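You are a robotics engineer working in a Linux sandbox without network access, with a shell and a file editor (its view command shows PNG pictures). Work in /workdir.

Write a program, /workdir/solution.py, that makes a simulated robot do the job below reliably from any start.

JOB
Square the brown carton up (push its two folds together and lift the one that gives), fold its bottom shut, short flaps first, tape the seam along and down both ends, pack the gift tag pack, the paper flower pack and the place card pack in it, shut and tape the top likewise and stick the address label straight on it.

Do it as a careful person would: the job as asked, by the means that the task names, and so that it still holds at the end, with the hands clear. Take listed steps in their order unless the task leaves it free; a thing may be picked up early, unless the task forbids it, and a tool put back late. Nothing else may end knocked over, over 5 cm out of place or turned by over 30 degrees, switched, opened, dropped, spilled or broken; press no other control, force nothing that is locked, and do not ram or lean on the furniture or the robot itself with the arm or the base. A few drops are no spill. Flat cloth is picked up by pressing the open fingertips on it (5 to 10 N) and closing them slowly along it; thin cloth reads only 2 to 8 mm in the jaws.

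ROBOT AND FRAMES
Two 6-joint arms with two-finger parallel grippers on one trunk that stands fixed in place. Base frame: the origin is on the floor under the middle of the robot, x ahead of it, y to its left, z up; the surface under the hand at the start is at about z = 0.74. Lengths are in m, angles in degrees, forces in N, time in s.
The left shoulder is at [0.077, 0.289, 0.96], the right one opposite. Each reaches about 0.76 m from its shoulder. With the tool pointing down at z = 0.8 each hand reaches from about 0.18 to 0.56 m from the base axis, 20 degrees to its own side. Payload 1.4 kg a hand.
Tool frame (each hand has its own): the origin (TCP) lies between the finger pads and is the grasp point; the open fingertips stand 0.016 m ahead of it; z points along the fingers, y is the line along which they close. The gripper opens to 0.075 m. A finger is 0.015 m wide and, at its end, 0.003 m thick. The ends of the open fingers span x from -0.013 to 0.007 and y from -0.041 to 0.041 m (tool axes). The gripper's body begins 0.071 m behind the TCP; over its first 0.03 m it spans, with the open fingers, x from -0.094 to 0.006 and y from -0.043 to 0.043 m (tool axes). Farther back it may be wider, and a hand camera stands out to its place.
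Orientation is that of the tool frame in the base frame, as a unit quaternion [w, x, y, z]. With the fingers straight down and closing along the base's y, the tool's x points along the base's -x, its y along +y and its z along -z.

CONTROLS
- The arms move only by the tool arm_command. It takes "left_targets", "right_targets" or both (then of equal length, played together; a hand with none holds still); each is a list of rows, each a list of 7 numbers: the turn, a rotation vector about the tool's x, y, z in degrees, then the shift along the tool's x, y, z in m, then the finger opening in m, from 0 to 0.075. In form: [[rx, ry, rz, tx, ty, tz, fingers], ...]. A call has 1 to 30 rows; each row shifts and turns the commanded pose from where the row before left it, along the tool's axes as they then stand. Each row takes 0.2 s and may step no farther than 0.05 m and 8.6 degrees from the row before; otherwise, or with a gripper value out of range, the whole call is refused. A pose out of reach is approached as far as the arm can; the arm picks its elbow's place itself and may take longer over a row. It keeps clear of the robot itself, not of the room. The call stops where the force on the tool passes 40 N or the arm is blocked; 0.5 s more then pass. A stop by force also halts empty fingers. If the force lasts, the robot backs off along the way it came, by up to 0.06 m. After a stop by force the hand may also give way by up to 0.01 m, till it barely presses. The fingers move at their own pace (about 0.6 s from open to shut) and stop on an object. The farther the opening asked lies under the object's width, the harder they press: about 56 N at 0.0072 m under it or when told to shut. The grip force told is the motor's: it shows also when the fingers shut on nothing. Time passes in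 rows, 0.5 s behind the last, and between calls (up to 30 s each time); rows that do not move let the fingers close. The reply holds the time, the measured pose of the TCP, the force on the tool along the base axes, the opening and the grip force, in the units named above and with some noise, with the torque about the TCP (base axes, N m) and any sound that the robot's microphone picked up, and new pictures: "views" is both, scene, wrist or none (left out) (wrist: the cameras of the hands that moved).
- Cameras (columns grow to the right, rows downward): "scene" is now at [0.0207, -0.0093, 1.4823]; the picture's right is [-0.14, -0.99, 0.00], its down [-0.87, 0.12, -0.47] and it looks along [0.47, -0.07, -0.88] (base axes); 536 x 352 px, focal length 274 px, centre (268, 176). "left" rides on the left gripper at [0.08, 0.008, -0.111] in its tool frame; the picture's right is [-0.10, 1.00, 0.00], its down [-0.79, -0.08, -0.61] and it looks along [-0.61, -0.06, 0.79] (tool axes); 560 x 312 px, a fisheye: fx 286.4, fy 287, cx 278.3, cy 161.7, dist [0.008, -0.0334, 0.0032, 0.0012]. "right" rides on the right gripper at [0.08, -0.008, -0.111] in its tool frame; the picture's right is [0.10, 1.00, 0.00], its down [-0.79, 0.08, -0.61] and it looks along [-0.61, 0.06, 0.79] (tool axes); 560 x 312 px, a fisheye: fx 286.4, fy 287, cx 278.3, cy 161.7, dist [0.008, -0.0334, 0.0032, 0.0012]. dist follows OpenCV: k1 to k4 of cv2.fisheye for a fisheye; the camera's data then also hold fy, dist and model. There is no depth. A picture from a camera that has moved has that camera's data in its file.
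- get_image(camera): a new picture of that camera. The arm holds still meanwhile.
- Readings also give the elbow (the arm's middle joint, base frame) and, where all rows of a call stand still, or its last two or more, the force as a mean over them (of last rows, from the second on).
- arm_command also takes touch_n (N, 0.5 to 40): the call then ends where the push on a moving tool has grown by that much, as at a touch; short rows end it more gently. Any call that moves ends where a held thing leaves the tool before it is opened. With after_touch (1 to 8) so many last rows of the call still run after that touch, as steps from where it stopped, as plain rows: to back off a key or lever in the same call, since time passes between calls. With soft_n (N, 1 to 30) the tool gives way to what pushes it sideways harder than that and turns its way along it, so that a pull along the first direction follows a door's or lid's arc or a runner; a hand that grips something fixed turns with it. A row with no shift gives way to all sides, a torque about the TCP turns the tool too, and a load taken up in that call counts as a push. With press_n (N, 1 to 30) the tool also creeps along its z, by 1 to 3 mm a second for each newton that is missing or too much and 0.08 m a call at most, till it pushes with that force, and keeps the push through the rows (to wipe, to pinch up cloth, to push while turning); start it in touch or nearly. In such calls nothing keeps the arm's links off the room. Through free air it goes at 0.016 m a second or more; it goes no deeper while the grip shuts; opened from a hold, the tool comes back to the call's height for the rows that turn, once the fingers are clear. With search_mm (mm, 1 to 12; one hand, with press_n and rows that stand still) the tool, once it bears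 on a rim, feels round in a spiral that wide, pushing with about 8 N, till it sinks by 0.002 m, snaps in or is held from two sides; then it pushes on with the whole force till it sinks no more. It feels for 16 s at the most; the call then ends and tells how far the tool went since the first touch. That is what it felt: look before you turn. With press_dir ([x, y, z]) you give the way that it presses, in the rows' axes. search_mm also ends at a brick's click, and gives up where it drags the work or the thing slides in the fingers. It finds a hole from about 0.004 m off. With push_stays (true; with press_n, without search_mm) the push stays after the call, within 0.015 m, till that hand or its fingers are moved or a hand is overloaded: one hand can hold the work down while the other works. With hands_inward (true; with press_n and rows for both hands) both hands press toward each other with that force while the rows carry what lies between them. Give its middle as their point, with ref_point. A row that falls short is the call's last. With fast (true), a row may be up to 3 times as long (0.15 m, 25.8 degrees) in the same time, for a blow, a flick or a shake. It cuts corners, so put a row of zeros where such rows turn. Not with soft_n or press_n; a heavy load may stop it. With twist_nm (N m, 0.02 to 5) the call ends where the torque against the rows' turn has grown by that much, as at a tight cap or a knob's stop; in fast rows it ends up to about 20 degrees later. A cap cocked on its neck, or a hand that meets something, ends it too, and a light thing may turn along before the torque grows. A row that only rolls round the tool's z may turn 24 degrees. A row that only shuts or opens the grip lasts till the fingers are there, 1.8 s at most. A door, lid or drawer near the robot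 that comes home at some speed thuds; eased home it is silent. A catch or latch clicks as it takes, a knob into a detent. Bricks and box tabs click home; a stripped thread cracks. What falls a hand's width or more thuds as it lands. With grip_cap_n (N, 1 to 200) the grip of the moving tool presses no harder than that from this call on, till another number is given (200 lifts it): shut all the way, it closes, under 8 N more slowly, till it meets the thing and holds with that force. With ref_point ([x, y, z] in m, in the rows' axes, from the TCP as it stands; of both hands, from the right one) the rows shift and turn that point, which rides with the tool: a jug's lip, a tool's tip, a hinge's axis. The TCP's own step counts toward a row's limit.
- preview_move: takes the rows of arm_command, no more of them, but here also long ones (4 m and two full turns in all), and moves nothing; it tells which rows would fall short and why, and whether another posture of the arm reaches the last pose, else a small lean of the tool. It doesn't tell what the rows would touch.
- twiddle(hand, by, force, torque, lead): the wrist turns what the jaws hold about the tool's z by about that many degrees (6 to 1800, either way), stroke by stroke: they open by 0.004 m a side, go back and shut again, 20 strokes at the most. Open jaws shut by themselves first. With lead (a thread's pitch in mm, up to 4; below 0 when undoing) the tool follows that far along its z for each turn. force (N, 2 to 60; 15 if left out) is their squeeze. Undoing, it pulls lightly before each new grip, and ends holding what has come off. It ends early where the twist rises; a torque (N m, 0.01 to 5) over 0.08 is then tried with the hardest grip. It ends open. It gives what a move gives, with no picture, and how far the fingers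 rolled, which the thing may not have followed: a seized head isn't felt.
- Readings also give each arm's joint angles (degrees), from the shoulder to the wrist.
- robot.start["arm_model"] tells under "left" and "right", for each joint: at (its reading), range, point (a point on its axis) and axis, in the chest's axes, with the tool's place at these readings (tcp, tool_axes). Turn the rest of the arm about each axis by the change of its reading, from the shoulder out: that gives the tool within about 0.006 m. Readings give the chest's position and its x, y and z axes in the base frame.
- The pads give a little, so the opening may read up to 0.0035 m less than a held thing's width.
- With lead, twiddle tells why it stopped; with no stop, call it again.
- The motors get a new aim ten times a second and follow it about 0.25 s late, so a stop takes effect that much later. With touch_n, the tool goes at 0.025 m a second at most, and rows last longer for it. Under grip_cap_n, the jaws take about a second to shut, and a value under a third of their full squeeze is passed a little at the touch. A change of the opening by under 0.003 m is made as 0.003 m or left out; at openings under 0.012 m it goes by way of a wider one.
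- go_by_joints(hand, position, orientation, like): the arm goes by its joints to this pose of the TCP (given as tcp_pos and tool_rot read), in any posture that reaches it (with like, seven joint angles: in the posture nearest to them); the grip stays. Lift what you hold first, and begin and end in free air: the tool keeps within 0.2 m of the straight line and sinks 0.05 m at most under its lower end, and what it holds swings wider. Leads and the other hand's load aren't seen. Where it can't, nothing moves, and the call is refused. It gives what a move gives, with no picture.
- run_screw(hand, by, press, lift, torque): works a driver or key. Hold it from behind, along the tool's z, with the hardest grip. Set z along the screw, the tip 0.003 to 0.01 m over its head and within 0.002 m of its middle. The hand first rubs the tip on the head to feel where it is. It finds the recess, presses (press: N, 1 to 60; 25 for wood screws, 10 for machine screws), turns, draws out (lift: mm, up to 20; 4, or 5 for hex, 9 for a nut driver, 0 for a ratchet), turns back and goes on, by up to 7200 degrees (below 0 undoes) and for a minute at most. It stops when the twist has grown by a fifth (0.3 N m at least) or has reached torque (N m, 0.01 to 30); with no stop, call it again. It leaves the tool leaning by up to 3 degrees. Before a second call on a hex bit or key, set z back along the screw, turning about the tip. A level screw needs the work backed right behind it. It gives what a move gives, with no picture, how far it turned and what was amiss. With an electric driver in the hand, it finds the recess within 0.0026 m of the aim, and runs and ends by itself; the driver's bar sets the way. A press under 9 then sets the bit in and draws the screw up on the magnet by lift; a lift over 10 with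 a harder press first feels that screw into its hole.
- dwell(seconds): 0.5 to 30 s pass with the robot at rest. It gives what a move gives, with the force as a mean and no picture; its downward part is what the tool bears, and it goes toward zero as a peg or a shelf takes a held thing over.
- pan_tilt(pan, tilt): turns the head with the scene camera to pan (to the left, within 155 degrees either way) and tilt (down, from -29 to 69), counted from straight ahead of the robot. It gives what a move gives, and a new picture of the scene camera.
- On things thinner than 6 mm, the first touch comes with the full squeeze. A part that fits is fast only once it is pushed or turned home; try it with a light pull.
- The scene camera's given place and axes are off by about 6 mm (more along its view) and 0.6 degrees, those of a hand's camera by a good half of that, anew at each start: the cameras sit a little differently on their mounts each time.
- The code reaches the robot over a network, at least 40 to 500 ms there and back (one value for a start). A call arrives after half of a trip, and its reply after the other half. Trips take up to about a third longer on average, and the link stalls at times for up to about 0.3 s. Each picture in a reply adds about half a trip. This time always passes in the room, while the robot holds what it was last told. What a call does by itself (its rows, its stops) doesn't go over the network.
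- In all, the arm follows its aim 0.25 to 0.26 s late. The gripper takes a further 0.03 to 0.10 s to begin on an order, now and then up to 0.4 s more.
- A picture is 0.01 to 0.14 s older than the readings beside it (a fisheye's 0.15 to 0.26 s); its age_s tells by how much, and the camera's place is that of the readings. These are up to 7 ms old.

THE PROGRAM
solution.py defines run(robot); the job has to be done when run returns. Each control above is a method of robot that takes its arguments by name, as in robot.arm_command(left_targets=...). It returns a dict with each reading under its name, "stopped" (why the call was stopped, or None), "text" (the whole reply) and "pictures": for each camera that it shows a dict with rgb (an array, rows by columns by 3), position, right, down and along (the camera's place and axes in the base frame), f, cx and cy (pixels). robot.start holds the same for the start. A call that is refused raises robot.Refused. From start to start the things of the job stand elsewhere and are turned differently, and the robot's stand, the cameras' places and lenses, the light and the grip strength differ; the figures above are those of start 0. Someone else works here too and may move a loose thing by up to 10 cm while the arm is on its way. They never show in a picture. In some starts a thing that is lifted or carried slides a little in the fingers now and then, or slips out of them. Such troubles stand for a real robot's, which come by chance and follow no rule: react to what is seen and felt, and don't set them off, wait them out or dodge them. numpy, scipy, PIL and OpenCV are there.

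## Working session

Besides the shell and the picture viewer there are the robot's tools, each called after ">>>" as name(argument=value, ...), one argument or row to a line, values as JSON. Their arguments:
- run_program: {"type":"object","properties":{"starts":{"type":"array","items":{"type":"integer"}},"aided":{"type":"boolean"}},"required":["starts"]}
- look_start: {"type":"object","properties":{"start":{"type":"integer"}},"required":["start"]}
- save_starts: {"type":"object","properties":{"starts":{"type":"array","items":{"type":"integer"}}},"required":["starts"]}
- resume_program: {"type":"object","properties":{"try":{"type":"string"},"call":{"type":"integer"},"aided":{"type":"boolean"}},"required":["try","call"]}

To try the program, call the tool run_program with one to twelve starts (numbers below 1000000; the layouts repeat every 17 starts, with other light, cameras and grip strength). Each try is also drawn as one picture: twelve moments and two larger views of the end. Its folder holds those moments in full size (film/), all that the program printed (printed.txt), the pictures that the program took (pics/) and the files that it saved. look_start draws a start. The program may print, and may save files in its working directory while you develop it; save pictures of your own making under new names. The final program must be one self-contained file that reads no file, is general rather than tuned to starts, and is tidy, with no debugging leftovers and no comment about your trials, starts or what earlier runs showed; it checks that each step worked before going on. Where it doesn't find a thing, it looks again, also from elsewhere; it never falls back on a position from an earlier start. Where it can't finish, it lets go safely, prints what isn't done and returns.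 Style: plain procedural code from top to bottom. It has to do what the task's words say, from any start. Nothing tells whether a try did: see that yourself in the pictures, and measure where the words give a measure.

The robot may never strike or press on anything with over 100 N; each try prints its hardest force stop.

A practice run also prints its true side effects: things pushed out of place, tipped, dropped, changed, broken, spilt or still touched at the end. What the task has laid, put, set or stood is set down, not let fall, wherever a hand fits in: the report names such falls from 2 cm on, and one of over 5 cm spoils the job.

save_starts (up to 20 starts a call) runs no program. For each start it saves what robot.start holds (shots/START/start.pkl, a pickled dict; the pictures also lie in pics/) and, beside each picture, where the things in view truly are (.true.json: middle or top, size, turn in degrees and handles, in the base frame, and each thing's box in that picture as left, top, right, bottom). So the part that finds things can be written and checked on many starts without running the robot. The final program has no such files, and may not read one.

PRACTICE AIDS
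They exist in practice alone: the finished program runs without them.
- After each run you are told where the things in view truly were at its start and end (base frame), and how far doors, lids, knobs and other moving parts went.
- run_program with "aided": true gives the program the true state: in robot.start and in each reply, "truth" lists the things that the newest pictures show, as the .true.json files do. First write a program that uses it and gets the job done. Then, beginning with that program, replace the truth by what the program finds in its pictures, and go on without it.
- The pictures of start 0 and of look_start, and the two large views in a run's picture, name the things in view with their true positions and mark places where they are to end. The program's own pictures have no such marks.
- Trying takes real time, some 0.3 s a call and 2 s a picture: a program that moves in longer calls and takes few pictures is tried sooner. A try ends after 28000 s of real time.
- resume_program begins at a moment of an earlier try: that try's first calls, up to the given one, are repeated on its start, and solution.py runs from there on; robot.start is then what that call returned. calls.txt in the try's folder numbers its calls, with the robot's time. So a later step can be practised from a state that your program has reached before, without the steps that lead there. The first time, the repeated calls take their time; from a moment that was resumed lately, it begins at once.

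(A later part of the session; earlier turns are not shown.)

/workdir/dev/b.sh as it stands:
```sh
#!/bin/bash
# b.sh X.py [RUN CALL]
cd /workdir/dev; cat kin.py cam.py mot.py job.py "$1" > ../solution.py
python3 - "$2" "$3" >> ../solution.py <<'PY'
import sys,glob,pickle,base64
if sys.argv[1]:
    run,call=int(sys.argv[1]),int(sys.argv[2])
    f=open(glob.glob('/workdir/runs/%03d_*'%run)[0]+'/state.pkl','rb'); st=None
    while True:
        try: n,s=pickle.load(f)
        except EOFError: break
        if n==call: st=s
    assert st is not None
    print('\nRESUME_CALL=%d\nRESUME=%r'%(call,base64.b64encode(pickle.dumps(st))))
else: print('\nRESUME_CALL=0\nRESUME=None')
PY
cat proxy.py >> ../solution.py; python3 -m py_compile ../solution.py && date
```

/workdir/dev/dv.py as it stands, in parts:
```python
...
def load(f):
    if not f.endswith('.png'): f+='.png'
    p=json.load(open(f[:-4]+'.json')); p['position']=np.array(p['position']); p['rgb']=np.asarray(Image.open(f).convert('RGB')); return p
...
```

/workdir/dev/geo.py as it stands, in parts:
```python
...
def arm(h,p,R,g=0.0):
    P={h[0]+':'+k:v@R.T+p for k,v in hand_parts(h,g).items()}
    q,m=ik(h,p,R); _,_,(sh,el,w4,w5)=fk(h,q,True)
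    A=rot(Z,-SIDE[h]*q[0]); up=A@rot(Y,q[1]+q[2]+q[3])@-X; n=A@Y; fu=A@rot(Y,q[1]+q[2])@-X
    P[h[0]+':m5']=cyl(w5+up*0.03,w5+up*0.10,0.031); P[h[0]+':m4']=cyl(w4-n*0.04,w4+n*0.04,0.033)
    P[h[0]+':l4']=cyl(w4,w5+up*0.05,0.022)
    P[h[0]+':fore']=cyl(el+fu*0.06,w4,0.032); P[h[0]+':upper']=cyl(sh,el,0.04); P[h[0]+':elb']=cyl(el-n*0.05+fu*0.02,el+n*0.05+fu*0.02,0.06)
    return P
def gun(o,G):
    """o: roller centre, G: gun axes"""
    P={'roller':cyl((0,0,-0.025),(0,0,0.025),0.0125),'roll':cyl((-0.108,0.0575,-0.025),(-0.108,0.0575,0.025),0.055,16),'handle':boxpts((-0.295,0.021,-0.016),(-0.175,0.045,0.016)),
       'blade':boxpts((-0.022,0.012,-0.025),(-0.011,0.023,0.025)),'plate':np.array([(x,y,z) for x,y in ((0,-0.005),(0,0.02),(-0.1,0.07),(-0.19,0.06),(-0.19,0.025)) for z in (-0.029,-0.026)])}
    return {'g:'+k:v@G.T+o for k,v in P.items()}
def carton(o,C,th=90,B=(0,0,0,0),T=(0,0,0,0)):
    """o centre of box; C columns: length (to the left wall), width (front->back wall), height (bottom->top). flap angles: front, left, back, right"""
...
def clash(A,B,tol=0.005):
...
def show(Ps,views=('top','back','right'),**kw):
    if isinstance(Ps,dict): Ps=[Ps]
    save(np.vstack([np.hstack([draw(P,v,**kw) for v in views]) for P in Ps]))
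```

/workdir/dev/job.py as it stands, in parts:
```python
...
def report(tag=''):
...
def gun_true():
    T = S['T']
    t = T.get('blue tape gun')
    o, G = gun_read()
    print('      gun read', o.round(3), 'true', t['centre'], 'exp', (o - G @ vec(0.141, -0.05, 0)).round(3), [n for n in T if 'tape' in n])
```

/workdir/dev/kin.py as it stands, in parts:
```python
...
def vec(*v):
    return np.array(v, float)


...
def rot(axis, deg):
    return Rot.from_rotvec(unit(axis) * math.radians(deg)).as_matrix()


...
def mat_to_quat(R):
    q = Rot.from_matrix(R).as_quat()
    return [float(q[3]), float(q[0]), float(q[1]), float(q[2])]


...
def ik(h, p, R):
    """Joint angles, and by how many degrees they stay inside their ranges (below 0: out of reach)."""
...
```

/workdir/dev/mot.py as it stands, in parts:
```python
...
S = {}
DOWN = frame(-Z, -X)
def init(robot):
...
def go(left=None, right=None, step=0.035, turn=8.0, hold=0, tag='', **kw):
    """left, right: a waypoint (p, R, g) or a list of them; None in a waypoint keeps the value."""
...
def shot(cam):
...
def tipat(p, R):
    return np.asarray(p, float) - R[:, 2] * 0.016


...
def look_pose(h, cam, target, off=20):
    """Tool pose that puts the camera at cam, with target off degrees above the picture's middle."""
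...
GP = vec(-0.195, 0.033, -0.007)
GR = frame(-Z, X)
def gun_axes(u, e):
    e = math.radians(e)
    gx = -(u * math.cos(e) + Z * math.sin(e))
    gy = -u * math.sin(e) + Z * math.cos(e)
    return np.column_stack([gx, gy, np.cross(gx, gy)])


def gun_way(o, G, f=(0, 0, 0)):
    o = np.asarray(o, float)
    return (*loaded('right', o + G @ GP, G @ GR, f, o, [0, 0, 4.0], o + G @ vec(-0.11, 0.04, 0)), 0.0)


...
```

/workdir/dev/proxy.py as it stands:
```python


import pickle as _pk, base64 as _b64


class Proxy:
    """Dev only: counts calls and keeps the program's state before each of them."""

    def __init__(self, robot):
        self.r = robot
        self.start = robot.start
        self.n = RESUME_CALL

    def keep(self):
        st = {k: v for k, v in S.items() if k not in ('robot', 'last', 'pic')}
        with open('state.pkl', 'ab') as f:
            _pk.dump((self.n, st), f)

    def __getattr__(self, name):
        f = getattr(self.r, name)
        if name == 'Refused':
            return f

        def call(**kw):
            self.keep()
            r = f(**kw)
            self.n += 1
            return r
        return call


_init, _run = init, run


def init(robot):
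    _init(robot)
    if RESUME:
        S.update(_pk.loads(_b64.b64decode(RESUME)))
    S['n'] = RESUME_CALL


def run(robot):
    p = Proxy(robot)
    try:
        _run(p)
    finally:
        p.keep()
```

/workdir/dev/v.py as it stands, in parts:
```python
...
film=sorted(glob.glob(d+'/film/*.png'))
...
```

```bash
cd /workdir; cat dev/v.py; ls runs/036_start0 runs/036_start0/pics runs/036_start0/film; cat runs/036_start0/printed.txt; cat runs/035_start0/printed.txt; cat dev/p1.py
```

```text
#!/usr/bin/env python3
"""v.py run cols scale sel... ; run = number or 'last'; sel = index into the sorted pictures (after the start's), a:b range, f<k> film; optional @x0,y0,x1,y1"""
import sys, os, glob
from PIL import Image, ImageDraw
run, cols, sc = sys.argv[1], int(sys.argv[2]), float(sys.argv[3])
d = sorted(glob.glob('/workdir/runs/*'))[-1] if run=='last' else glob.glob('/workdir/runs/%03d_*'%int(run))[0]
allp=[f for f in sorted(glob.glob(d+'/pics/*.png')) if not os.path.basename(f).startswith('000_')]
film=sorted(glob.glob(d+'/film/*.png'))
ims=[]
if os.path.exists('/workdir/pics/a.png'): os.remove('/workdir/pics/a.png')
for s in sys.argv[4:]:
    crop=None
    if '@' in s:
        s,c=s.split('@'); crop=[int(v) for v in c.split(',')]
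    src=allp
    if s[0]=='f': src=film; s=s[1:]
    elif s[0] in 'slr':
        src=[f for f in allp if {'s':'scene','l':'left','r':'right'}[s[0]] in os.path.basename(f)]; s=s[1:]
    elif s[0]=='u':
        src=sorted(f for f in glob.glob(d+'/*.png')+glob.glob(d+'/*.jpg') if not f.endswith('film.png')); s=s[1:]
    fs = src[slice(*[int(v) if v else None for v in s.split(':')])] if ':' in s else [src[int(s)]]
    for f in fs:
        im=Image.open(f).convert('RGB')
        if crop: im=im.crop(crop)
        im=im.resize((int(im.width*sc),int(im.height*sc)),Image.LANCZOS)
        n=os.path.basename(f)[:-4]
        dr=ImageDraw.Draw(im); dr.rectangle([0,0,6*len(n)+4,12],fill=(0,0,0)); dr.text((2,0),n,fill=(255,255,0))
        ims.append(im)
w=max(i.width for i in ims); h=max(i.height for i in ims)
rows=(len(ims)+cols-1)//cols
M=Image.new('RGB',(w*min(cols,len(ims)),h*rows))
for k,im in enumerate(ims): M.paste(im,((k%cols)*w,(k//cols)*h))
M.save('/workdir/pics/a.png'); print(d,len(allp),M.size)
runs/036_start0:
calls.txt
film
film.png
log.pkl
pics
printed.txt
solution.py
state.pkl

runs/036_start0/film:
00_169s.png
01_179s.png
02_179s.png
03_182s.png
04_185s.png
05_185s.png
06_188s.png
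07_188s.png
08_193s.png
09_195s.png
10_195s.png
11_195s.png

runs/036_start0/pics:
124_scene.json
124_scene.png
126_scene.json
126_scene.png
128_scene.json
128_scene.png
130_scene.json
130_scene.png
132_scene.json
132_scene.png
#87 t179  l [0.435 0.136 0.992] e [-2. -1. -1.] [0. 0. 0.] F [0.3, -0.7, -1.8] g 0.0446 0.0
   !! reach left -24.1 [-35.  42.  53. 107.  62. -61.]
#88 t182  l [0.434 0.324 0.974] e [  74. -136.   -5.] [ -2. -23. -25.] F [3.1, 1.7, 2.6] g 0.0446 0.1
     left hand out of reach, approached as far as the arm can: row 9 (row 9: joint 4 at its end (1 is at the shoulder); short by 0.01 m and 2.0 degrees)
#89 pic scene
    left gone wall [87.4] [0.378, -0.124, 0.861] -92.0 90 in [0.455, -0.127, 0.901] bB 90 fB 90 lB 93 rB 91 bT 5 []
#90 t185  r [0.463 0.001 1.112] e [-2. -2.  3.] [-2.  2. -0.] F [-1.0, -2.5, 0.5] g 0.0219 56.0
     heard: rip, rip
#91 pic scene
    0.04 wall [87.4] [0.378, -0.124, 0.861] -92.0 90 in [0.455, -0.127, 0.901] bB 90 fB 90 lB 93 rB 91 lT -0 []
      gun read [ 0.451 -0.073  0.929] true [0.464, -0.045, 1.065] exp [ 0.455 -0.042  1.075] ['blue tape gun']
#92 t188  r [0.464 0.111 1.074] e [-6. -4.  2.] [-4.  2. -1.] F [-3.2, -5.8, -0.2] g 0.0219 55.9
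     heard: rip, rip
#93 pic scene
    0.095 wall [87.4] [0.378, -0.124, 0.861] -92.0 90 in [0.455, -0.127, 0.901] bB 90 fB 90 lB 93 rB 91 bT 5 lT -0 []
      gun read [ 0.453 -0.019  0.925] true [0.468, 0.058, 1.043] exp [0.456 0.059 1.053] ['blue tape gun']
#94 t193  r [0.465 0.186 0.949] e [-7.  2. -2.] [3. 2. 0.] F [1.5, 4.4, -4.5] g 0.0219 56.0
#95 pic scene
    edge wall [87.4] [0.378, -0.128, 0.861] -92.0 90 in [0.455, -0.13, 0.901] bB 90 fB 90 lB 93 bT 4 fT 1 lT -0 []
      gun read [ 0.446 -0.006  0.905] true [0.47, 0.134, 0.948] exp [0.455 0.132 0.963] ['blue tape gun']
#96 t195  r [0.461 0.186 0.886] e [-10.   3.  -3.] [3. 2. 1.] F [-2.6, -4.6, -2.0] g 0.0219 56.2
#97 pic scene
    wall wall [87.4] [0.377, -0.132, 0.861] -91.0 90 in [0.454, -0.134, 0.901] bB 90 fB 90 lB 93 rB 90 bT 4 fT 1 lT -0 []
      gun read [ 0.441 -0.009  0.859] true [0.468, 0.134, 0.89] exp [0.451 0.133 0.904] ['blue tape gun']
#82 t171  r [ 0.463 -0.272  1.08 ] e [ -8. -20. -29.] [-7.  8. -5.] F [-0.6, -5.0, -5.0] g 0.0219 56.2
     heard: rip
#83 t172  r [ 0.466 -0.272  1.127] e [ -4. -12. -20.] [-4.  6. -3.] F [1.0, -2.4, -4.0] g 0.0219 56.3
     heard: rip
 [-0.5, 0.09, 0.01]
right_finger_gap: 0.0219
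right_gripper_force: 56.3
right_joint angles: [8.2, -22.8, 0.0, 133.7, -20.6, 99.5, -2.9]
right_elbow: [-0.0209, -0.3119, 1.2029]
right joints allow a turn about the tool's z of: [110.0, -110.0]
chest position: [-0.0002, -0.0002, 0.9599]
chest axes: [[1.0, 0.0, 0.0002], [0.0, 1.0, 0.0001], [-0.0002, -0.0001, 1.0]]
head pan, tilt: [-7.9, 61.8]
heard: rip
#84 t176  r [ 0.469 -0.152  1.128] e [-2. -3.  8.] [-0. -0. -1.] F [-0.7, -3.5, 1.3] g 0.0219 55.8
     heard: rip, rip
#85 pic scene
    top wall [87.4] [0.378, -0.124, 0.861] -92.0 90 in [0.455, -0.127, 0.901] bB 90 fB 90 lB 93 rB 91 fT 1 lT -0 []
      gun read [ 0.455 -0.182  0.933] true [0.465, -0.187, 1.071] exp [ 0.459 -0.185  1.082] ['blue tape gun']
#86 t177  r [ 0.47  -0.119  1.127] e [-2. -1.  6.] [-0.  1. -0.] F [1.6, 0.2, 3.8] g 0.0219 56.5
     heard: rip
#87 t180  r [ 0.471 -0.159  1.182] e [ -1.   0. -16.] [-1.  5.  0.] F [0.6, 0.2, -4.7] g 0.0219 56.0
#88 pic scene
    lifted wall [87.4] [0.378, -0.124, 0.861] -92.0 90 in [0.455, -0.127, 0.901] bB 90 fB 90 lB 93 rB 91 fT 1 lT -0 []
      gun read [ 0.461 -0.156  0.985] true [0.467, -0.185, 1.117] exp [ 0.463 -0.184  1.132] ['blue tape gun']
#89 t183  r [ 0.467 -0.301  1.182] e [ -1.  -1. -21.] [ 0.  6. -0.] F [2.1, 0.4, -3.3] g 0.0219 56.4
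     heard: snap
#90 pic scene
    back wall [87.4] [0.378, -0.124, 0.861] -92.0 90 in [0.455, -0.127, 0.901] bB 90 fB 90 lB 93 rB 91 fT 1 lT -0 []
      gun read [ 0.458 -0.28   0.986] true [0.461, -0.321, 1.113] exp [ 0.458 -0.321  1.13 ] ['blue tape gun']


def run(robot):
    init(robot); S['quiet'] = 1
    tru(robot.start)
    park_gun(); S['quiet'] = 0
    T = square()
```

View /workdir/start0/pics/000_scene.png

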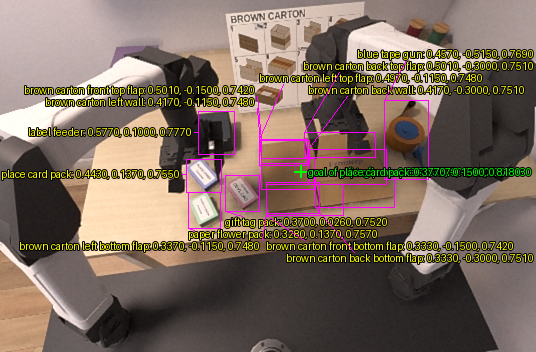

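```bash
cd /workdir; python3 dev/v.py 36 2 1.6 s3@150,60,450,260 s4@150,60,450,260; python3 -c "
from PIL import Image
im=Image.open('/workdir/runs/036_start0/film.png'); print(im.size)
im=Image.open('/workdir/runs/036_start0/film/11_195s.png'); print(im.size)"
```

```text
/workdir/runs/036_start0 5 (960, 320)
(1280, 1000)
(640, 400)
```

View /workdir/runs/036_start0/film.png

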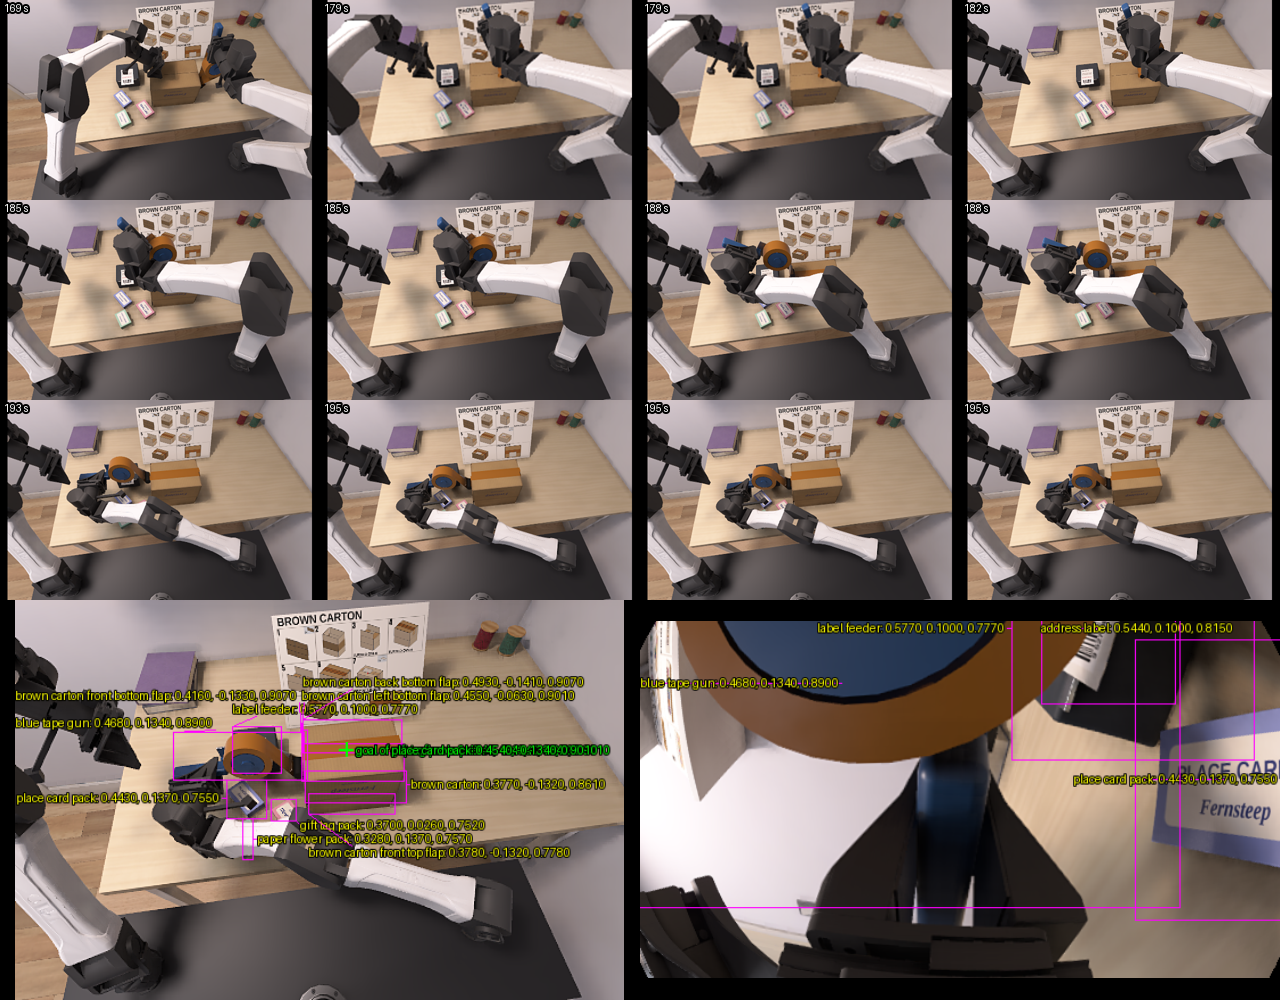

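```bash
cd /workdir; cat dev/geo.py | head -120; cat dev/dv.py | head -60
```

```text
exec(open('/workdir/dev/dv.py').read())
from scipy.spatial import ConvexHull, cKDTree
DOWN = frame(-Z, -X)
def boxpts(lo,hi): return np.array([[x,y,z] for x in (lo[0],hi[0]) for y in (lo[1],hi[1]) for z in (lo[2],hi[2])],float)
def cyl(a,b,r,n=10):
    a=np.asarray(a,float); b=np.asarray(b,float); F=frame(b-a,[0.31,0.57,0.76]); t=np.arange(n)*2*np.pi/n
    c=r*(np.outer(np.cos(t),F[:,0])+np.outer(np.sin(t),F[:,1])); return np.vstack([a+c,b+c])
def hand_parts(h,g):
    P={}
    for s in (1,-1):
        f=[]
        for z,x0,t in ((0.016,-0.009,0.003),(-0.035,-0.058,0.014),(-0.065,-0.06,0.024)):
            for x in (x0,0.006):
                for y in (0,t): f.append((x,s*(g/2+y),z))
        P['f%+d'%s]=np.array(f)
        P['fb%+d'%s]=np.array([(x,s*(g/2+y),z) for x,z in ((-0.058,-0.035),(-0.095,-0.052),(-0.095,-0.07),(-0.058,-0.07)) for y in (0,0.022 if z<-0.05 else 0.014)])
    P['body']=boxpts((-0.095,-0.043,-0.095),(0.005,0.043,-0.068))
    P['motor']=cyl((-0.045,0,-0.09),(-0.045,0,-0.195),0.029)
    P['boom']=cyl((-0.02,0,-0.122),(0.08,0.008*SIDE[h],-0.122),0.005,4)
    P['cam']=boxpts((0.07,0.008*SIDE[h]-0.015,-0.138),(0.105,0.008*SIDE[h]+0.015,-0.104))
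    return P
def arm(h,p,R,g=0.0):
    P={h[0]+':'+k:v@R.T+p for k,v in hand_parts(h,g).items()}
    q,m=ik(h,p,R); _,_,(sh,el,w4,w5)=fk(h,q,True)
    A=rot(Z,-SIDE[h]*q[0]); up=A@rot(Y,q[1]+q[2]+q[3])@-X; n=A@Y; fu=A@rot(Y,q[1]+q[2])@-X
    P[h[0]+':m5']=cyl(w5+up*0.03,w5+up*0.10,0.031); P[h[0]+':m4']=cyl(w4-n*0.04,w4+n*0.04,0.033)
    P[h[0]+':l4']=cyl(w4,w5+up*0.05,0.022)
    P[h[0]+':fore']=cyl(el+fu*0.06,w4,0.032); P[h[0]+':upper']=cyl(sh,el,0.04); P[h[0]+':elb']=cyl(el-n*0.05+fu*0.02,el+n*0.05+fu*0.02,0.06)
    return P
def gun(o,G):
    """o: roller centre, G: gun axes"""
    P={'roller':cyl((0,0,-0.025),(0,0,0.025),0.0125),'roll':cyl((-0.108,0.0575,-0.025),(-0.108,0.0575,0.025),0.055,16),'handle':boxpts((-0.295,0.021,-0.016),(-0.175,0.045,0.016)),
       'blade':boxpts((-0.022,0.012,-0.025),(-0.011,0.023,0.025)),'plate':np.array([(x,y,z) for x,y in ((0,-0.005),(0,0.02),(-0.1,0.07),(-0.19,0.06),(-0.19,0.025)) for z in (-0.029,-0.026)])}
    return {'g:'+k:v@G.T+o for k,v in P.items()}
def carton(o,C,th=90,B=(0,0,0,0),T=(0,0,0,0)):
    """o centre of box; C columns: length (to the left wall), width (front->back wall), height (bottom->top). flap angles: front, left, back, right"""
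    L,W,H,t,fl=0.22,0.15,0.091,0.003,0.074
    d=vec(-math.cos(math.radians(th)),math.sin(math.radians(th)),0)*W
    c=[vec(-L/2,-W/2,0),vec(L/2,-W/2,0)]; c+=[c[1]+d,c[0]+d]
    P={}
    for k,n in enumerate('flbr'):
        a,b=c[k],c[(k+1)%4]; e=unit(b-a); inn=np.cross(Z,e)
        P['c:'+n]=np.array([p+inn*w+Z*z for p in (a,b) for w in (0,t) for z in (-H/2,H/2)])
        for s,A,nm in ((-1,B,'B'),(1,T,'T')):
            an=math.radians(A[k]); f=Z*s*math.cos(an)+inn*math.sin(an); nn=inn*math.cos(an)-Z*s*math.sin(an)
            P['c:'+n+nm]=np.array([p+Z*s*(H/2-0.003*(k%2))+f*u+nn*w for p in (a+e*0.003,b-e*0.003) for w in (0,t) for u in (0,fl)])
    return {k:v@C.T+o for k,v in P.items()}
def obox(name,c,size,yaw):
    s=np.array(size)/2; return {name:boxpts(-s,s)@rot(Z,yaw).T+np.array(c)}
def scene(s,withgun=True):
    P={}
    T={}
    for f in glob.glob('/workdir/shots/%d/pics/*.true.json'%s):
        for t in json.load(open(f))['things']: T[t['name']]=t
    for n,t in T.items():
        if 'pack' in n or 'feeder' in n or 'leaflet' in n: P.update(obox('o:'+n[:6],t['centre'],t['size'],t['yaw']))
        if 'gun' in n and withgun: G=rot(Z,t['yaw']); P.update(gun(np.array(t['centre'])+G@vec(0.141,-0.05,0),G))
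    return P
def _samp(v):
    H=ConvexHull(v); pts=[v]
    for s in H.simplices:
        for a,b in ((0,1),(1,2),(0,2)):
            n=int(np.linalg.norm(v[s[a]]-v[s[b]])/0.006)+1
            pts.append(v[s[a]]+np.linspace(0,1,n+1)[:,None]*(v[s[b]]-v[s[a]]))
    return np.vstack(pts),H.equations
def clash(A,B,tol=0.005):
    out=[]
    SA={k:None for k in A}; SB={k:None for k in B}
    for a,va in A.items():
        for b,vb in B.items():
            if (va.min(0)-tol>vb.max(0)).any() or (vb.min(0)-tol>va.max(0)).any(): continue
            if SA[a] is None: SA[a]=_samp(va)
            if SB[b] is None: SB[b]=_samp(vb)
            d=min((SA[a][0]@SB[b][1][:,:3].T+SB[b][1][:,3]).max(1).min(),(SB[b][0]@SA[a][1][:,:3].T+SA[a][1][:,3]).max(1).min())
            if d<tol: out.append('%s-%s %.0f'%(a,b,d*1000))
    return out
def lowest(A):
    k=min(A,key=lambda k:A[k][:,2].min()); return k,round(float(A[k][:,2].min()-0.74)*1000)
COL={'l':(90,200,90),'r':(220,90,90),'c':(210,170,110),'g':(90,120,230),'o':(170,170,170)}
def draw(P,view,centre=(0.38,-0.15,0.85),size=420,scale=700):
    F={'top':np.array([-Y,-X,-Z]),'back':np.array([-Y,-Z,X]),'right':np.array([X,-Z,Y])}[view] if isinstance(view,str) else None
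    if F is None:
        a=unit(view); r=unit(np.cross(a,Z)); F=np.array([r,np.cross(a,r),a])
    im=np.full((size,size,3),255,np.uint8); zb=np.full((size,size),9.0,np.float32)
    P=dict(P); P['t:']=boxpts((0.27,-0.8,0.72),(0.9,0.45,0.74))
    gy,gx=np.mgrid[:size,:size]
    for k,v in P.items():
        c=(v-centre)@F.T; uv=c[:,:2]*scale+size/2; H=ConvexHull(c)
        for s,e in zip(H.simplices,H.equations):
            if e[2]>-1e-4: continue
            m=np.zeros((size,size),np.uint8); cv2.fillConvexPoly(m,np.round(uv[s]).astype(np.int32),1); m=m>0
            d=np.clip(-(e[0]*(gx[m]-size/2)/scale+e[1]*(gy[m]-size/2)/scale+e[3])/e[2],c[s,2].min(),c[s,2].max())
            ok=d<zb[m]; idx=(gy[m][ok],gx[m][ok]); zb[idx]=d[ok]
            im[idx]=np.array(COL.get(k[0],(240,230,210)))*(0.65+0.35*abs(e[:3]@unit([0.3,0.5,0.8])))
    ed=np.abs(cv2.Laplacian(zb,cv2.CV_32F))>0.004; im[ed]=im[ed]//2
    return im
def show(Ps,views=('top','back','right'),**kw):
    if isinstance(Ps,dict): Ps=[Ps]
    save(np.vstack([np.hstack([draw(P,v,**kw) for v in views]) for P in Ps]))
import json, glob, pickle, os
exec(open('/workdir/dev/kin.py').read()); exec(open('/workdir/dev/cam.py').read())
from PIL import Image
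np.set_printoptions(precision=4, suppress=True, linewidth=200)
def rundir(n): return glob.glob('/workdir/runs/%03d_*'%n)[0]
def load(f):
    if not f.endswith('.png'): f+='.png'
    p=json.load(open(f[:-4]+'.json')); p['position']=np.array(p['position']); p['rgb']=np.asarray(Image.open(f).convert('RGB')); return p
def topdown(pic,x0,x1,y0,y1,z,res=0.0005,grid=0.01):
    xs=np.arange(x1,x0,-res); ys=np.arange(y1,y0,-res)
    P=np.stack(np.meshgrid(xs,ys,indexing='ij')+[np.full((len(xs),len(ys)),z)] if False else [*np.meshgrid(xs,ys,indexing='ij'),np.full((len(xs),len(ys)),z)],-1)
    uv=project(pic,P).astype(np.float32)
    im=cv2.remap(pic['rgb'],uv[...,0],uv[...,1],cv2.INTER_CUBIC)
    im=(np.clip(im/255.,0,1)**0.7*255).astype('uint8')
    if grid:
        for x in np.arange(np.ceil(x0/grid)*grid,x1,grid):
            for y in np.arange(np.ceil(y0/grid)*grid,y1,grid):
                cv2.circle(im,(int(round((y1-y)/res)),int(round((x1-x)/res))),1,(0,255,0),-1)
        for x in np.arange(np.ceil(x0/grid/2)*grid*2,x1,grid*2): cv2.putText(im,'%.2f'%x,(0,int((x1-x)/res)+4),0,0.4,(255,255,0))
        for y in np.arange(np.ceil(y0/grid/2)*grid*2,y1,grid*2): cv2.putText(im,'%.2f'%y,(int((y1-y)/res)-16,10),0,0.35,(255,255,0))
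    return im
def save(im,n='a'): Image.fromarray(im).save('/workdir/pics/%s.png'%n)
def readlog(n):
    f=open((rundir(n) if isinstance(n,int) else n)+'/log.pkl','rb'); L=[]
    while True:
        try: L.append(pickle.load(f))
        except EOFError: return L
```

```bash
cd /workdir/dev; cat > /tmp/a.py <<'E'
exec(open('/workdir/dev/geo.py').read())
src=open('/workdir/dev/mot.py').read(); exec(src)
c=vec(0.4535,-0.1305,0); rim=0.907; u=Y
Ps=[]
for s,tl in ((-0.04,48),(-0.04,38),(-0.06,48),(-0.06,40)):
  for dz,e in ((0.0,0),(-0.05,-5)):
    o=c+u*0.123+Z*(rim+dz); G=gun_axes(u,e)
    p,R=o+G@GP,G@GR
    RL=rot(X,-tl)@rot(Z,-90)@DOWN; pl=tipat(c+u*s+Z*rim,RL)
    A=arm('left',pl,RL,0.045); B={**arm('right',p,R,0.022),**gun(o,G)}
    print(s,tl,dz,ik('left',pl,RL),clash(A,B,0.05))
    C=carton(c+Z*(rim-0.047),np.column_stack([Y,X,-Z]),B=(90,)*4)
    if dz==0 and s==-0.04: Ps.append({**A,**B,**C})
show(Ps[:1],centre=(0.35,0,0.95),scale=600)
E
python3 /tmp/a.py
```

```text
-0.04 48 0.0 (array([ 42.7947,  56.3946,  44.0093,  42.5608,  56.9539, -35.8567]), np.float64(20.009292900810557)) ['l:boom-g:roller 16', 'l:boom-g:blade 15', 'l:boom-g:plate 15', 'l:cam-g:roller -8', 'l:cam-g:roll 32', 'l:cam-g:blade -6', 'l:cam-g:plate 3', 'l:upper-r:m5 42', 'l:upper-r:m4 41', 'l:upper-r:fore 41', 'l:elb-r:m5 29', 'l:elb-r:fore 18']
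-0.04 48 -0.05 (array([ 42.7947,  56.3946,  44.0093,  42.5608,  56.9539, -35.8567]), np.float64(20.009292900810557)) ['l:cam-g:roller 29', 'l:cam-g:roll 30', 'l:cam-g:blade 29', 'l:cam-g:plate 28', 'l:elb-r:fore 47']
-0.04 38 0.0 (array([ 44.95  ,  69.9382,  13.7608,  67.4036,  64.169 , -38.2871]), np.float64(-26.561947529822252)) ['l:boom-g:roller 35', 'l:boom-g:blade 33', 'l:boom-g:plate 37', 'l:cam-g:roller 13', 'l:cam-g:roll 29', 'l:cam-g:blade 14', 'l:cam-g:plate 11', 'l:fore-r:fore 41', 'l:upper-r:motor 48', 'l:upper-r:m5 48', 'l:upper-r:m4 16', 'l:upper-r:l4 41', 'l:upper-r:fore -14', 'l:elb-r:cam 49', 'l:elb-r:m5 37', 'l:elb-r:m4 39', 'l:elb-r:l4 30', 'l:elb-r:fore -27', 'l:elb-r:elb 37']
-0.04 38 -0.05 (array([ 44.95  ,  69.9382,  13.7608,  67.4036,  64.169 , -38.2871]), np.float64(-26.561947529822252)) ['l:cam-g:plate 43', 'l:upper-r:fore 29', 'l:elb-r:m5 46', 'l:elb-r:fore 6', 'l:elb-r:elb 31']
-0.06 48 0.0 (array([ 44.3237,  63.333 ,  30.8907,  47.965 ,  57.8831, -34.4157]), np.float64(6.890742722432865)) ['l:boom-g:roller 28', 'l:boom-g:blade 30', 'l:boom-g:plate 24', 'l:cam-g:roller 5', 'l:cam-g:blade 8', 'l:cam-g:plate 3', 'l:upper-r:m5 45', 'l:upper-r:m4 29', 'l:upper-r:fore 13', 'l:elb-r:m5 34', 'l:elb-r:l4 45', 'l:elb-r:fore -7', 'l:elb-r:elb 40']
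-0.06 48 -0.05 (array([ 44.3237,  63.333 ,  30.8907,  47.965 ,  57.8831, -34.4157]), np.float64(6.890742722432865)) ['l:cam-g:roller 43', 'l:cam-g:blade 33', 'l:cam-g:plate 39', 'l:elb-r:fore 25', 'l:elb-r:elb 44']
-0.06 40 0.0 (array([ 45.9589,  70.6384,  13.7608,  64.5033,  63.4583, -36.5319]), np.float64(-32.26580703862273)) ['l:boom-g:roller 45', 'l:boom-g:blade 41', 'l:boom-g:plate 44', 'l:cam-g:roller 23', 'l:cam-g:blade 21', 'l:cam-g:plate 20', 'l:fore-r:fore 36', 'l:upper-r:motor 49', 'l:upper-r:m4 16', 'l:upper-r:l4 41', 'l:upper-r:fore -18', 'l:elb-r:cam 46', 'l:elb-r:m5 41', 'l:elb-r:m4 37', 'l:elb-r:l4 29', 'l:elb-r:fore -29', 'l:elb-r:elb 31']
-0.06 40 -0.05 (array([ 45.9589,  70.6384,  13.7608,  64.5033,  63.4583, -36.5319]), np.float64(-32.26580703862273)) ['l:upper-r:fore 23', 'l:elb-r:m5 46', 'l:elb-r:fore 2', 'l:elb-r:elb 25']
```

View /workdir/pics/a.png

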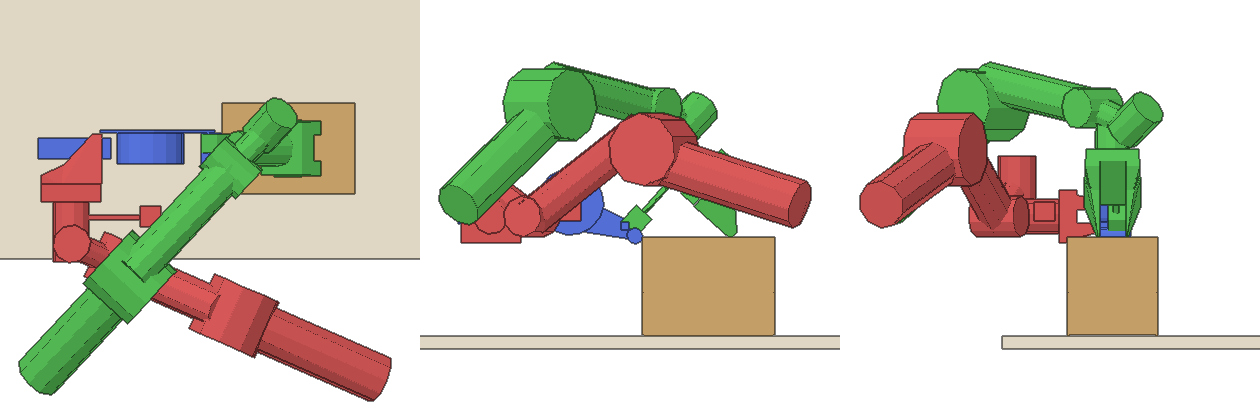

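```bash
cd /workdir/dev; cat > p3.py <<'E'


def run(robot):
    init(robot); S['quiet'] = 0
    c, yaw, rim = vec(0.4535, -0.1305, 0), -2, 0.907
    W = rot(Z, yaw); u = W @ Y
    def at(s, z): return c + u * s + Z * (rim + z + 0.012) + X * 0.0
    go(right=gun_way(at(0.15, 0.01), gun_axes(u, 20)), step=0.01)
    go(right=gun_way(at(0.18, 0.01), gun_axes(u, 30)), step=0.01)
    report('0.18'); gun_true()
    go(right=gun_way(at(0.18, 0.01), gun_axes(u, 60)), step=0.01)
    go(right=gun_way(at(0.18, 0.01), gun_axes(u, 85)), step=0.01)
    report('85'); gun_true()
    go(right=gun_way(at(0.18, 0.01), gun_axes(u, 108)), step=0.01)
    report('108'); gun_true()
    go(right=gun_way(at(0.18, 0.06), gun_axes(u, 85)), step=0.01)
    go(right=gun_way(at(0.12, 0.07), gun_axes(u, 85)), step=0.01)
    go(right=gun_way(at(0.06, 0.07), gun_axes(u, 85)), step=0.01)
    go(right=gun_way(at(-0.2, 0.07), gun_axes(u, 85)), step=0.03)
    report('away')
    p, R = look_pose('left', vec(0.36, 0.17, 0.96), vec(0.455, -0.02, 0.87))
    S['last'] = robot.go_by_joints(hand='left', position=list(p), orientation=mat_to_quat(R))
    shot('left')
E
./b.sh p3.py 36 95
```

```text
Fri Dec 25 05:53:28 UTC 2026
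```

>>> resume_program(
  try="runs/036_start0",
  call=95,
  aided=true,
)

```text
start 0: the program ran to its end; ended at 215 s after 15 calls; force stops 0; side effects: order gun is still touched; picture: runs/037_start0/film.png
truly, at the start (base frame, m): brown carton middle [0.417, -0.15, 0.742], turned -90.0 degrees; gift tag pack middle [0.37, 0.026, 0.752], turned 28.0 degrees; brown carton inside top [0.377, -0.15, 0.818], turned -90.0 degrees; paper flower pack middle [0.328, 0.137, 0.757], turned -158.0 degrees; place card pack middle [0.443, 0.137, 0.755], turned -147.0 degrees; address label middle [0.544, 0.1, 0.815], turned -90.0 degrees; brown carton front bottom flap middle [0.333, -0.15, 0.742], turned to 0.0 degrees (shut 90.0, open 0.0); brown carton left bottom flap middle [0.337, -0.115, 0.748], turned to 0.0 degrees (shut 90.0, open 0.0); brown carton back bottom flap middle [0.333, -0.3, 0.751], turned to 0.0 degrees (shut 90.0, open 0.0); brown carton left wall middle [0.417, -0.115, 0.748], turned to 2.0 degrees (shut 90.0, open 0.0); brown carton back wall middle [0.417, -0.3, 0.751], turned to 178.0 degrees (shut 90.0, open 0.0); brown carton front top flap middle [0.501, -0.15, 0.742], turned to 0.0 degrees (shut 90.0, open 0.0); brown carton left top flap middle [0.497, -0.115, 0.748], turned to 0.0 degrees (shut 90.0, open 0.0); brown carton back top flap middle [0.501, -0.3, 0.751], turned to 0.0 degrees (shut 90.0, open 0.0); label feeder middle [0.577, 0.1, 0.777], turned -90.0 degrees; blue tape gun middle [0.457, -0.515, 0.769], turned 0.0 degrees
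truly, at the end (base frame, m): brown carton middle [0.378, -0.128, 0.861], turned -92.0 degrees; gift tag pack middle [0.37, 0.026, 0.752], turned 28.0 degrees; brown carton inside top [0.455, -0.13, 0.901], turned -92.0 degrees; paper flower pack middle [0.328, 0.137, 0.757], turned -158.0 degrees; place card pack middle [0.443, 0.137, 0.755], turned -147.0 degrees; address label middle [0.544, 0.1, 0.815], turned -90.0 degrees; blue tape gun middle [0.445, -0.366, 1.117], turned -158.0 degrees; brown carton left wall middle [0.458, -0.022, 0.861], turned to 87.4 degrees (shut 90.0, open 0.0); brown carton left bottom flap middle [0.455, -0.06, 0.901], turned to 92.7 degrees (shut 90.0, open 0.0); brown carton left top flap middle [0.458, -0.022, 0.781], turned to -0.0 degrees (shut 90.0, open 0.0); brown carton front bottom flap middle [0.416, -0.129, 0.907], turned to 90.3 degrees (shut 90.0, open 0.0); brown carton back bottom flap middle [0.493, -0.138, 0.907], turned to 90.3 degrees (shut 90.0, open 0.0); label feeder middle [0.577, 0.1, 0.777], turned -90.0 degrees; brown carton back wall middle [0.531, -0.139, 0.861], turned to 92.6 degrees (shut 90.0, open 0.0); brown carton front top flap middle [0.378, -0.128, 0.778], turned to 1.0 degrees (shut 90.0, open 0.0); brown carton right bottom flap middle [0.454, -0.207, 0.903], turned to 90.6 degrees (shut 90.0, open 0.0)
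truly, parts that move: brown carton front bottom flap turns from 90 (shut) to 0 (open) degrees: 0 at the start, 0 to 90.4 on the way, 90.3 at the end; brown carton left bottom flap turns from 90 (shut) to 0 (open) degrees: 0 at the start, 0 to 92.7 on the way, 92.7 at the end; brown carton back bottom flap turns from 90 (shut) to 0 (open) degrees: 0 at the start, 0 to 90.3 on the way, 90.3 at the end; brown carton left wall turns from 90 (shut) to 0 (open) degrees: 2 at the start, 2 to 87.4 on the way, 87.4 at the end; brown carton back wall turns from 90 (shut) to 0 (open) degrees: 178 at the start, 92.6 to 178 on the way, 92.6 at the end; brown carton front top flap turns from 90 (shut) to 0 (open) degrees: 0 at the start, 0 to 1.1 on the way, 1 at the end; brown carton left top flap turns from 90 (shut) to 0 (open) degrees: 0 at the start, 0 to 0 on the way, -0 at the end; brown carton back top flap turns from 90 (shut) to 0 (open) degrees: 0 at the start, 0 to 4.6 on the way, 4.2 at the end
#96 t196  r [0.466 0.194 1.028] e [-5.  3. -6.] [2. 2. 0.] F [5.3, 11.1, -4.8] g 0.0219 55.9
   !! reach right -10.0 [ 66.  76.  14.  -1. 158. -62.]
#97 t197  r [0.466 0.198 1.045] e [ -5.  -1. -17.] [-2.  3. -0.] F [0.9, -0.4, -6.9] g 0.0219 55.6
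#98 pic scene
    0.18 wall [87.4] [0.378, -0.128, 0.861] -92.0 90 in [0.455, -0.13, 0.901] bB 90 fB 90 lB 93 bT 4 fT 1 lT -0 []
      gun read [0.447 0.038 0.929] true [0.469, 0.141, 1.022] exp [0.456 0.142 1.037] ['blue tape gun']
#99 t200  r [0.464 0.119 1.116] e [-5.  2. -7.] [1. 2. 0.] F [-3.2, -3.4, -5.7] g 0.0219 56.1
#100 t202  r [0.464 0.036 1.131] e [-3.  2. -8.] [-1.  3. -0.] F [3.3, 3.6, -3.7] g 0.0219 55.7
#101 pic scene
    85 wall [87.4] [0.378, -0.128, 0.861] -92.0 90 in [0.455, -0.13, 0.901] bB 90 fB 90 lB 93 bT 4 fT 1 lT -0 []
      gun read [0.454 0.057 0.935] true [0.462, 0.013, 1.065] exp [0.455 0.016 1.079] ['blue tape gun']
#102 t205  r [ 0.459 -0.04   1.108] e [ -6.   0. -15.] [-3.  4.  0.] F [2.1, 3.2, -3.9] g 0.0219 56.0
#103 pic scene
    108 wall [87.4] [0.378, -0.128, 0.861] -92.0 90 in [0.455, -0.13, 0.901] bB 90 fB 90 lB 93 bT 4 fT 1 lT -0 []
      gun read [0.452 0.054 0.934] true [0.456, -0.044, 1.035] exp [ 0.451 -0.038  1.052] ['blue tape gun']
#104 t208  r [0.463 0.031 1.181] e [-4. -2. -8.] [-1.  3.  0.] F [-0.4, -1.5, -7.7] g 0.0219 55.8
#105 t210  r [ 0.461 -0.026  1.188] e [ -3.   0. -12.] [-1.  3.  0.] F [3.2, 4.5, -1.8] g 0.0219 55.8
#106 t212  r [ 0.461 -0.087  1.188] e [ -2.  -1. -13.] [-1.  4.  0.] F [0.5, 0.8, -5.3] g 0.0219 56.7
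#107 t214  r [ 0.451 -0.347  1.187] e [ -3.   0. -23.] [ 2.  6. -0.] F [1.0, 0.5, -2.9] g 0.0219 56.6
     heard: snap
#108 pic scene
    away wall [87.4] [0.378, -0.128, 0.861] -92.0 90 in [0.455, -0.13, 0.901] bB 90 fB 90 lB 93 rB 91 bT 4 lT -0 []
look [0.4385 0.0587 0.9446] 37.91624373190277 0.9121345320650938
#109 pic left
```

```bash
cd /workdir; python3 dev/v.py 37 2 2 s0@150,60,450,230 s1@150,60,450,230 s2@150,60,450,230 s3@150,60,450,230; cp pics/a.png pics/b.png; python3 dev/v.py 37 2 1.2 l0
```

```text
/workdir/runs/037_start0 6 (1200, 680)
/workdir/runs/037_start0 6 (672, 374)
```

View /workdir/pics/b.png

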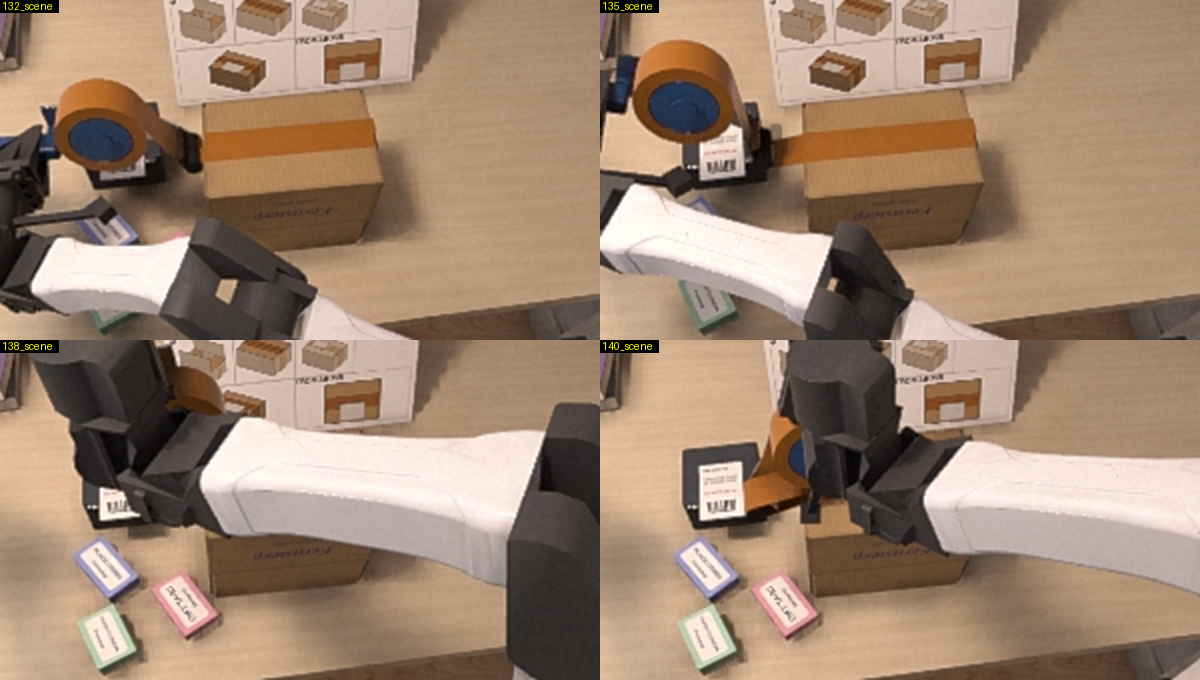

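View /workdir/pics/a.png

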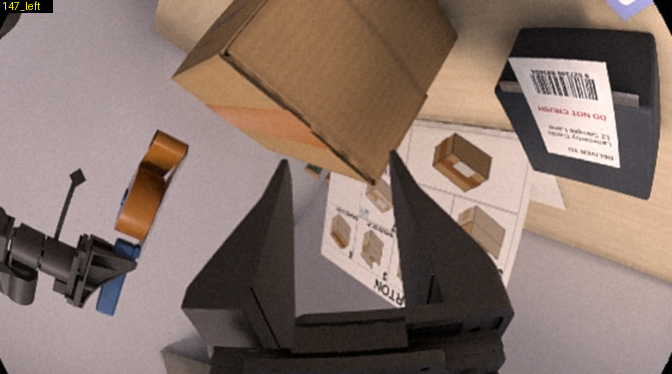

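```bash
cd /workdir/dev
cat lay.py; cat > /tmp/a.py <<'E'
exec(open('/workdir/dev/geo.py').read())
for s in range(17):
    T={}
    for f in glob.glob('/workdir/shots/%d/pics/*.true.json'%s):
        for t in json.load(open(f))['things']: T[t['name']]=t
    def g(n):
        t=T.get(n)
        return '(%.2f %5.2f %4.0f)'%(t['centre'][0],t['centre'][1],t['yaw']) if t else '-'*17
    print('%2d'%s,'C',g('brown carton'),'gun',g('blue tape gun'),'pk',g('gift tag pack'),g('paper flower pack'),g('place card pack'),'fd',g('label feeder'),[ (n,t['centre'],t['size'],t['yaw']) for n,t in T.items() if 'leaf' in n][:1])
E
python3 /tmp/a.py
```

```text
exec(open('/workdir/dev/geo.py').read())
def things(s):
    T={}
    for f in glob.glob('/workdir/shots/%d/pics/*.true.json'%s):
        for t in json.load(open(f))['things']: T[t['name']]=t
    for d in glob.glob('/workdir/runs/021_start%d'%s):
        for t in readlog(d)[-1][4]['truth']: T[t['name']]=t
    if 'brown carton' not in T:
        t=T['brown carton inside']; T['brown carton']=dict(centre=list(np.array(t['top'])+rot(Z,t['yaw'])@vec(0,0.04,-0.076)),yaw=t['yaw'])
    return T
def scene(s,withgun=True):
    P={}
    for n,t in things(s).items():
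        if 'pack' in n or 'feeder' in n or 'leaflet' in n: P.update(obox('o:'+n[:6],t['centre'],t['size'],t['yaw']))
        if 'gun' in n and withgun: G=rot(Z,t['yaw']); P.update(gun(np.array(t['centre'])+G@vec(0.141,-0.05,0),G))
    return P
if __name__=='__main__':
  ims=[]
  for s in range(17):
    T=things(s); im=np.full((190,300,3),255,np.uint8); k=250
    def px(p): return (int((0.38-p[1])*k),int((0.9-p[0])*k))
    def poly(v,c): cv2.fillConvexPoly(im,cv2.convexHull(np.array([px(p) for p in v])),c)
    for y in np.arange(-0.8,0.4,0.1): cv2.line(im,px((0.2,y)),px((0.9,y)),(225,225,225) if abs(y)>0.01 else (150,150,150))
    for x in np.arange(0.2,0.9,0.1): cv2.line(im,px((x,-0.8)),px((x,0.4)),(225,225,225) if abs(x-0.4)>0.01 else (150,150,150))
    c=T['brown carton']; R=rot(Z,c['yaw']); poly(boxpts((-0.11,-0.121,0),(0.26,0.121,0))@R.T+c['centre'],(210,170,110))
    for n,v in scene(s).items(): poly(v,(90,120,230) if n[0]=='g' else (60,60,60) if 'label' in n else (200,200,200) if 'carton' in n else (220,80,120))
    cv2.putText(im,str(s),(2,14),0,0.5,(0,0,0)); ims.append(im)
  ims+= [np.zeros_like(im)]*3
  save(np.vstack([np.hstack(ims[i*5:i*5+5]) for i in range(4)]))
 0 C (0.42 -0.15  -90) gun (0.46 -0.52    0) pk (0.37  0.03   28) (0.33  0.14 -158) (0.44  0.14 -147) fd (0.58  0.10  -90) []
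 1 C (0.42 -0.05  -90) gun ----------------- pk (0.33  0.12   93) (0.31  0.29  103) (0.43  0.18 -134) fd (0.58  0.20  -90) []
 2 C (0.40 -0.13  -94) gun (0.40 -0.48    3) pk (0.26  0.03   57) (0.29  0.16 -113) (0.41  0.14  158) fd (0.56  0.10  -92) []
 3 C (0.32 -0.20  -59) gun (0.49 -0.54   11) pk (0.26  0.06  -83) (0.28  0.21  104) (0.39  0.13  -81) fd (0.53  0.13  -94) []
 4 C (0.44 -0.18  -88) gun (0.49 -0.52   -2) pk (0.34  0.04  -52) (0.34  0.19   14) (0.46  0.09  -79) fd (0.60  0.11  -97) []
 5 C ----------------- gun (0.44 -0.54   -2) pk (0.34  0.10  160) (0.34  0.22 -131) (0.46  0.12   68) fd (0.60  0.15  -57) [('carton leaflet', [0.778, -0.216, 0.873], [0.42, 0.193, 0.265], -89.0)]
 6 C (0.43 -0.21  -85) gun (0.50 -0.57    4) pk (0.31 -0.03  -80) (0.35  0.14   76) (0.46  0.10   61) fd ----------------- []
 7 C (0.47 -0.18  -90) gun ----------------- pk (0.34 -0.01   26) (0.34  0.15 -107) (0.44  0.04   97) fd ----------------- []
 8 C (0.30 -0.14  -86) gun (0.36 -0.49   -4) pk (0.22  0.04  -95) (0.21  0.16 -102) (0.33  0.09  113) fd (0.52  0.10  -79) []
 9 C (0.50 -0.19 -118) gun ----------------- pk (0.37 -0.00 -171) (0.40  0.14 -117) (0.51  0.03  -94) fd ----------------- []
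10 C (0.46 -0.27  -79) gun ----------------- pk (0.34 -0.06  -29) (0.30  0.10   27) (0.43  0.09 -105) fd ----------------- []
11 C (0.52 -0.17  -92) gun ----------------- pk (0.36  0.01  104) (0.41  0.17  100) (0.49  0.03  106) fd ----------------- []
12 C (0.43 -0.23  -81) gun (0.49 -0.56    7) pk (0.38 -0.00 -114) (0.36  0.12  -82) (0.50  0.03   55) fd ----------------- []
13 C (0.51 -0.06  -77) gun (0.51 -0.39    7) pk (0.39  0.11 -101) (0.39  0.26   97) (0.50  0.21  158) fd (0.68  0.20 -107) []
14 C (0.45 -0.19  -78) gun ----------------- pk (0.32 -0.05 -176) (0.33  0.13  -53) (0.44  0.10 -104) fd (0.56  0.06  -79) []
15 C (0.32 -0.05  -90) gun ----------------- pk (0.21  0.12   43) (0.20  0.26   -1) (0.34  0.15    9) fd (0.48  0.20  -90) [('carton leaflet', [0.677, -0.1, 0.873], [0.42, 0.193, 0.265], -90.0)]
16 C (0.42 -0.16 -101) gun ----------------- pk (0.34  0.07  -80) (0.32  0.24 -119) (0.43  0.14  -91) fd (0.55  0.16  -78) []
```

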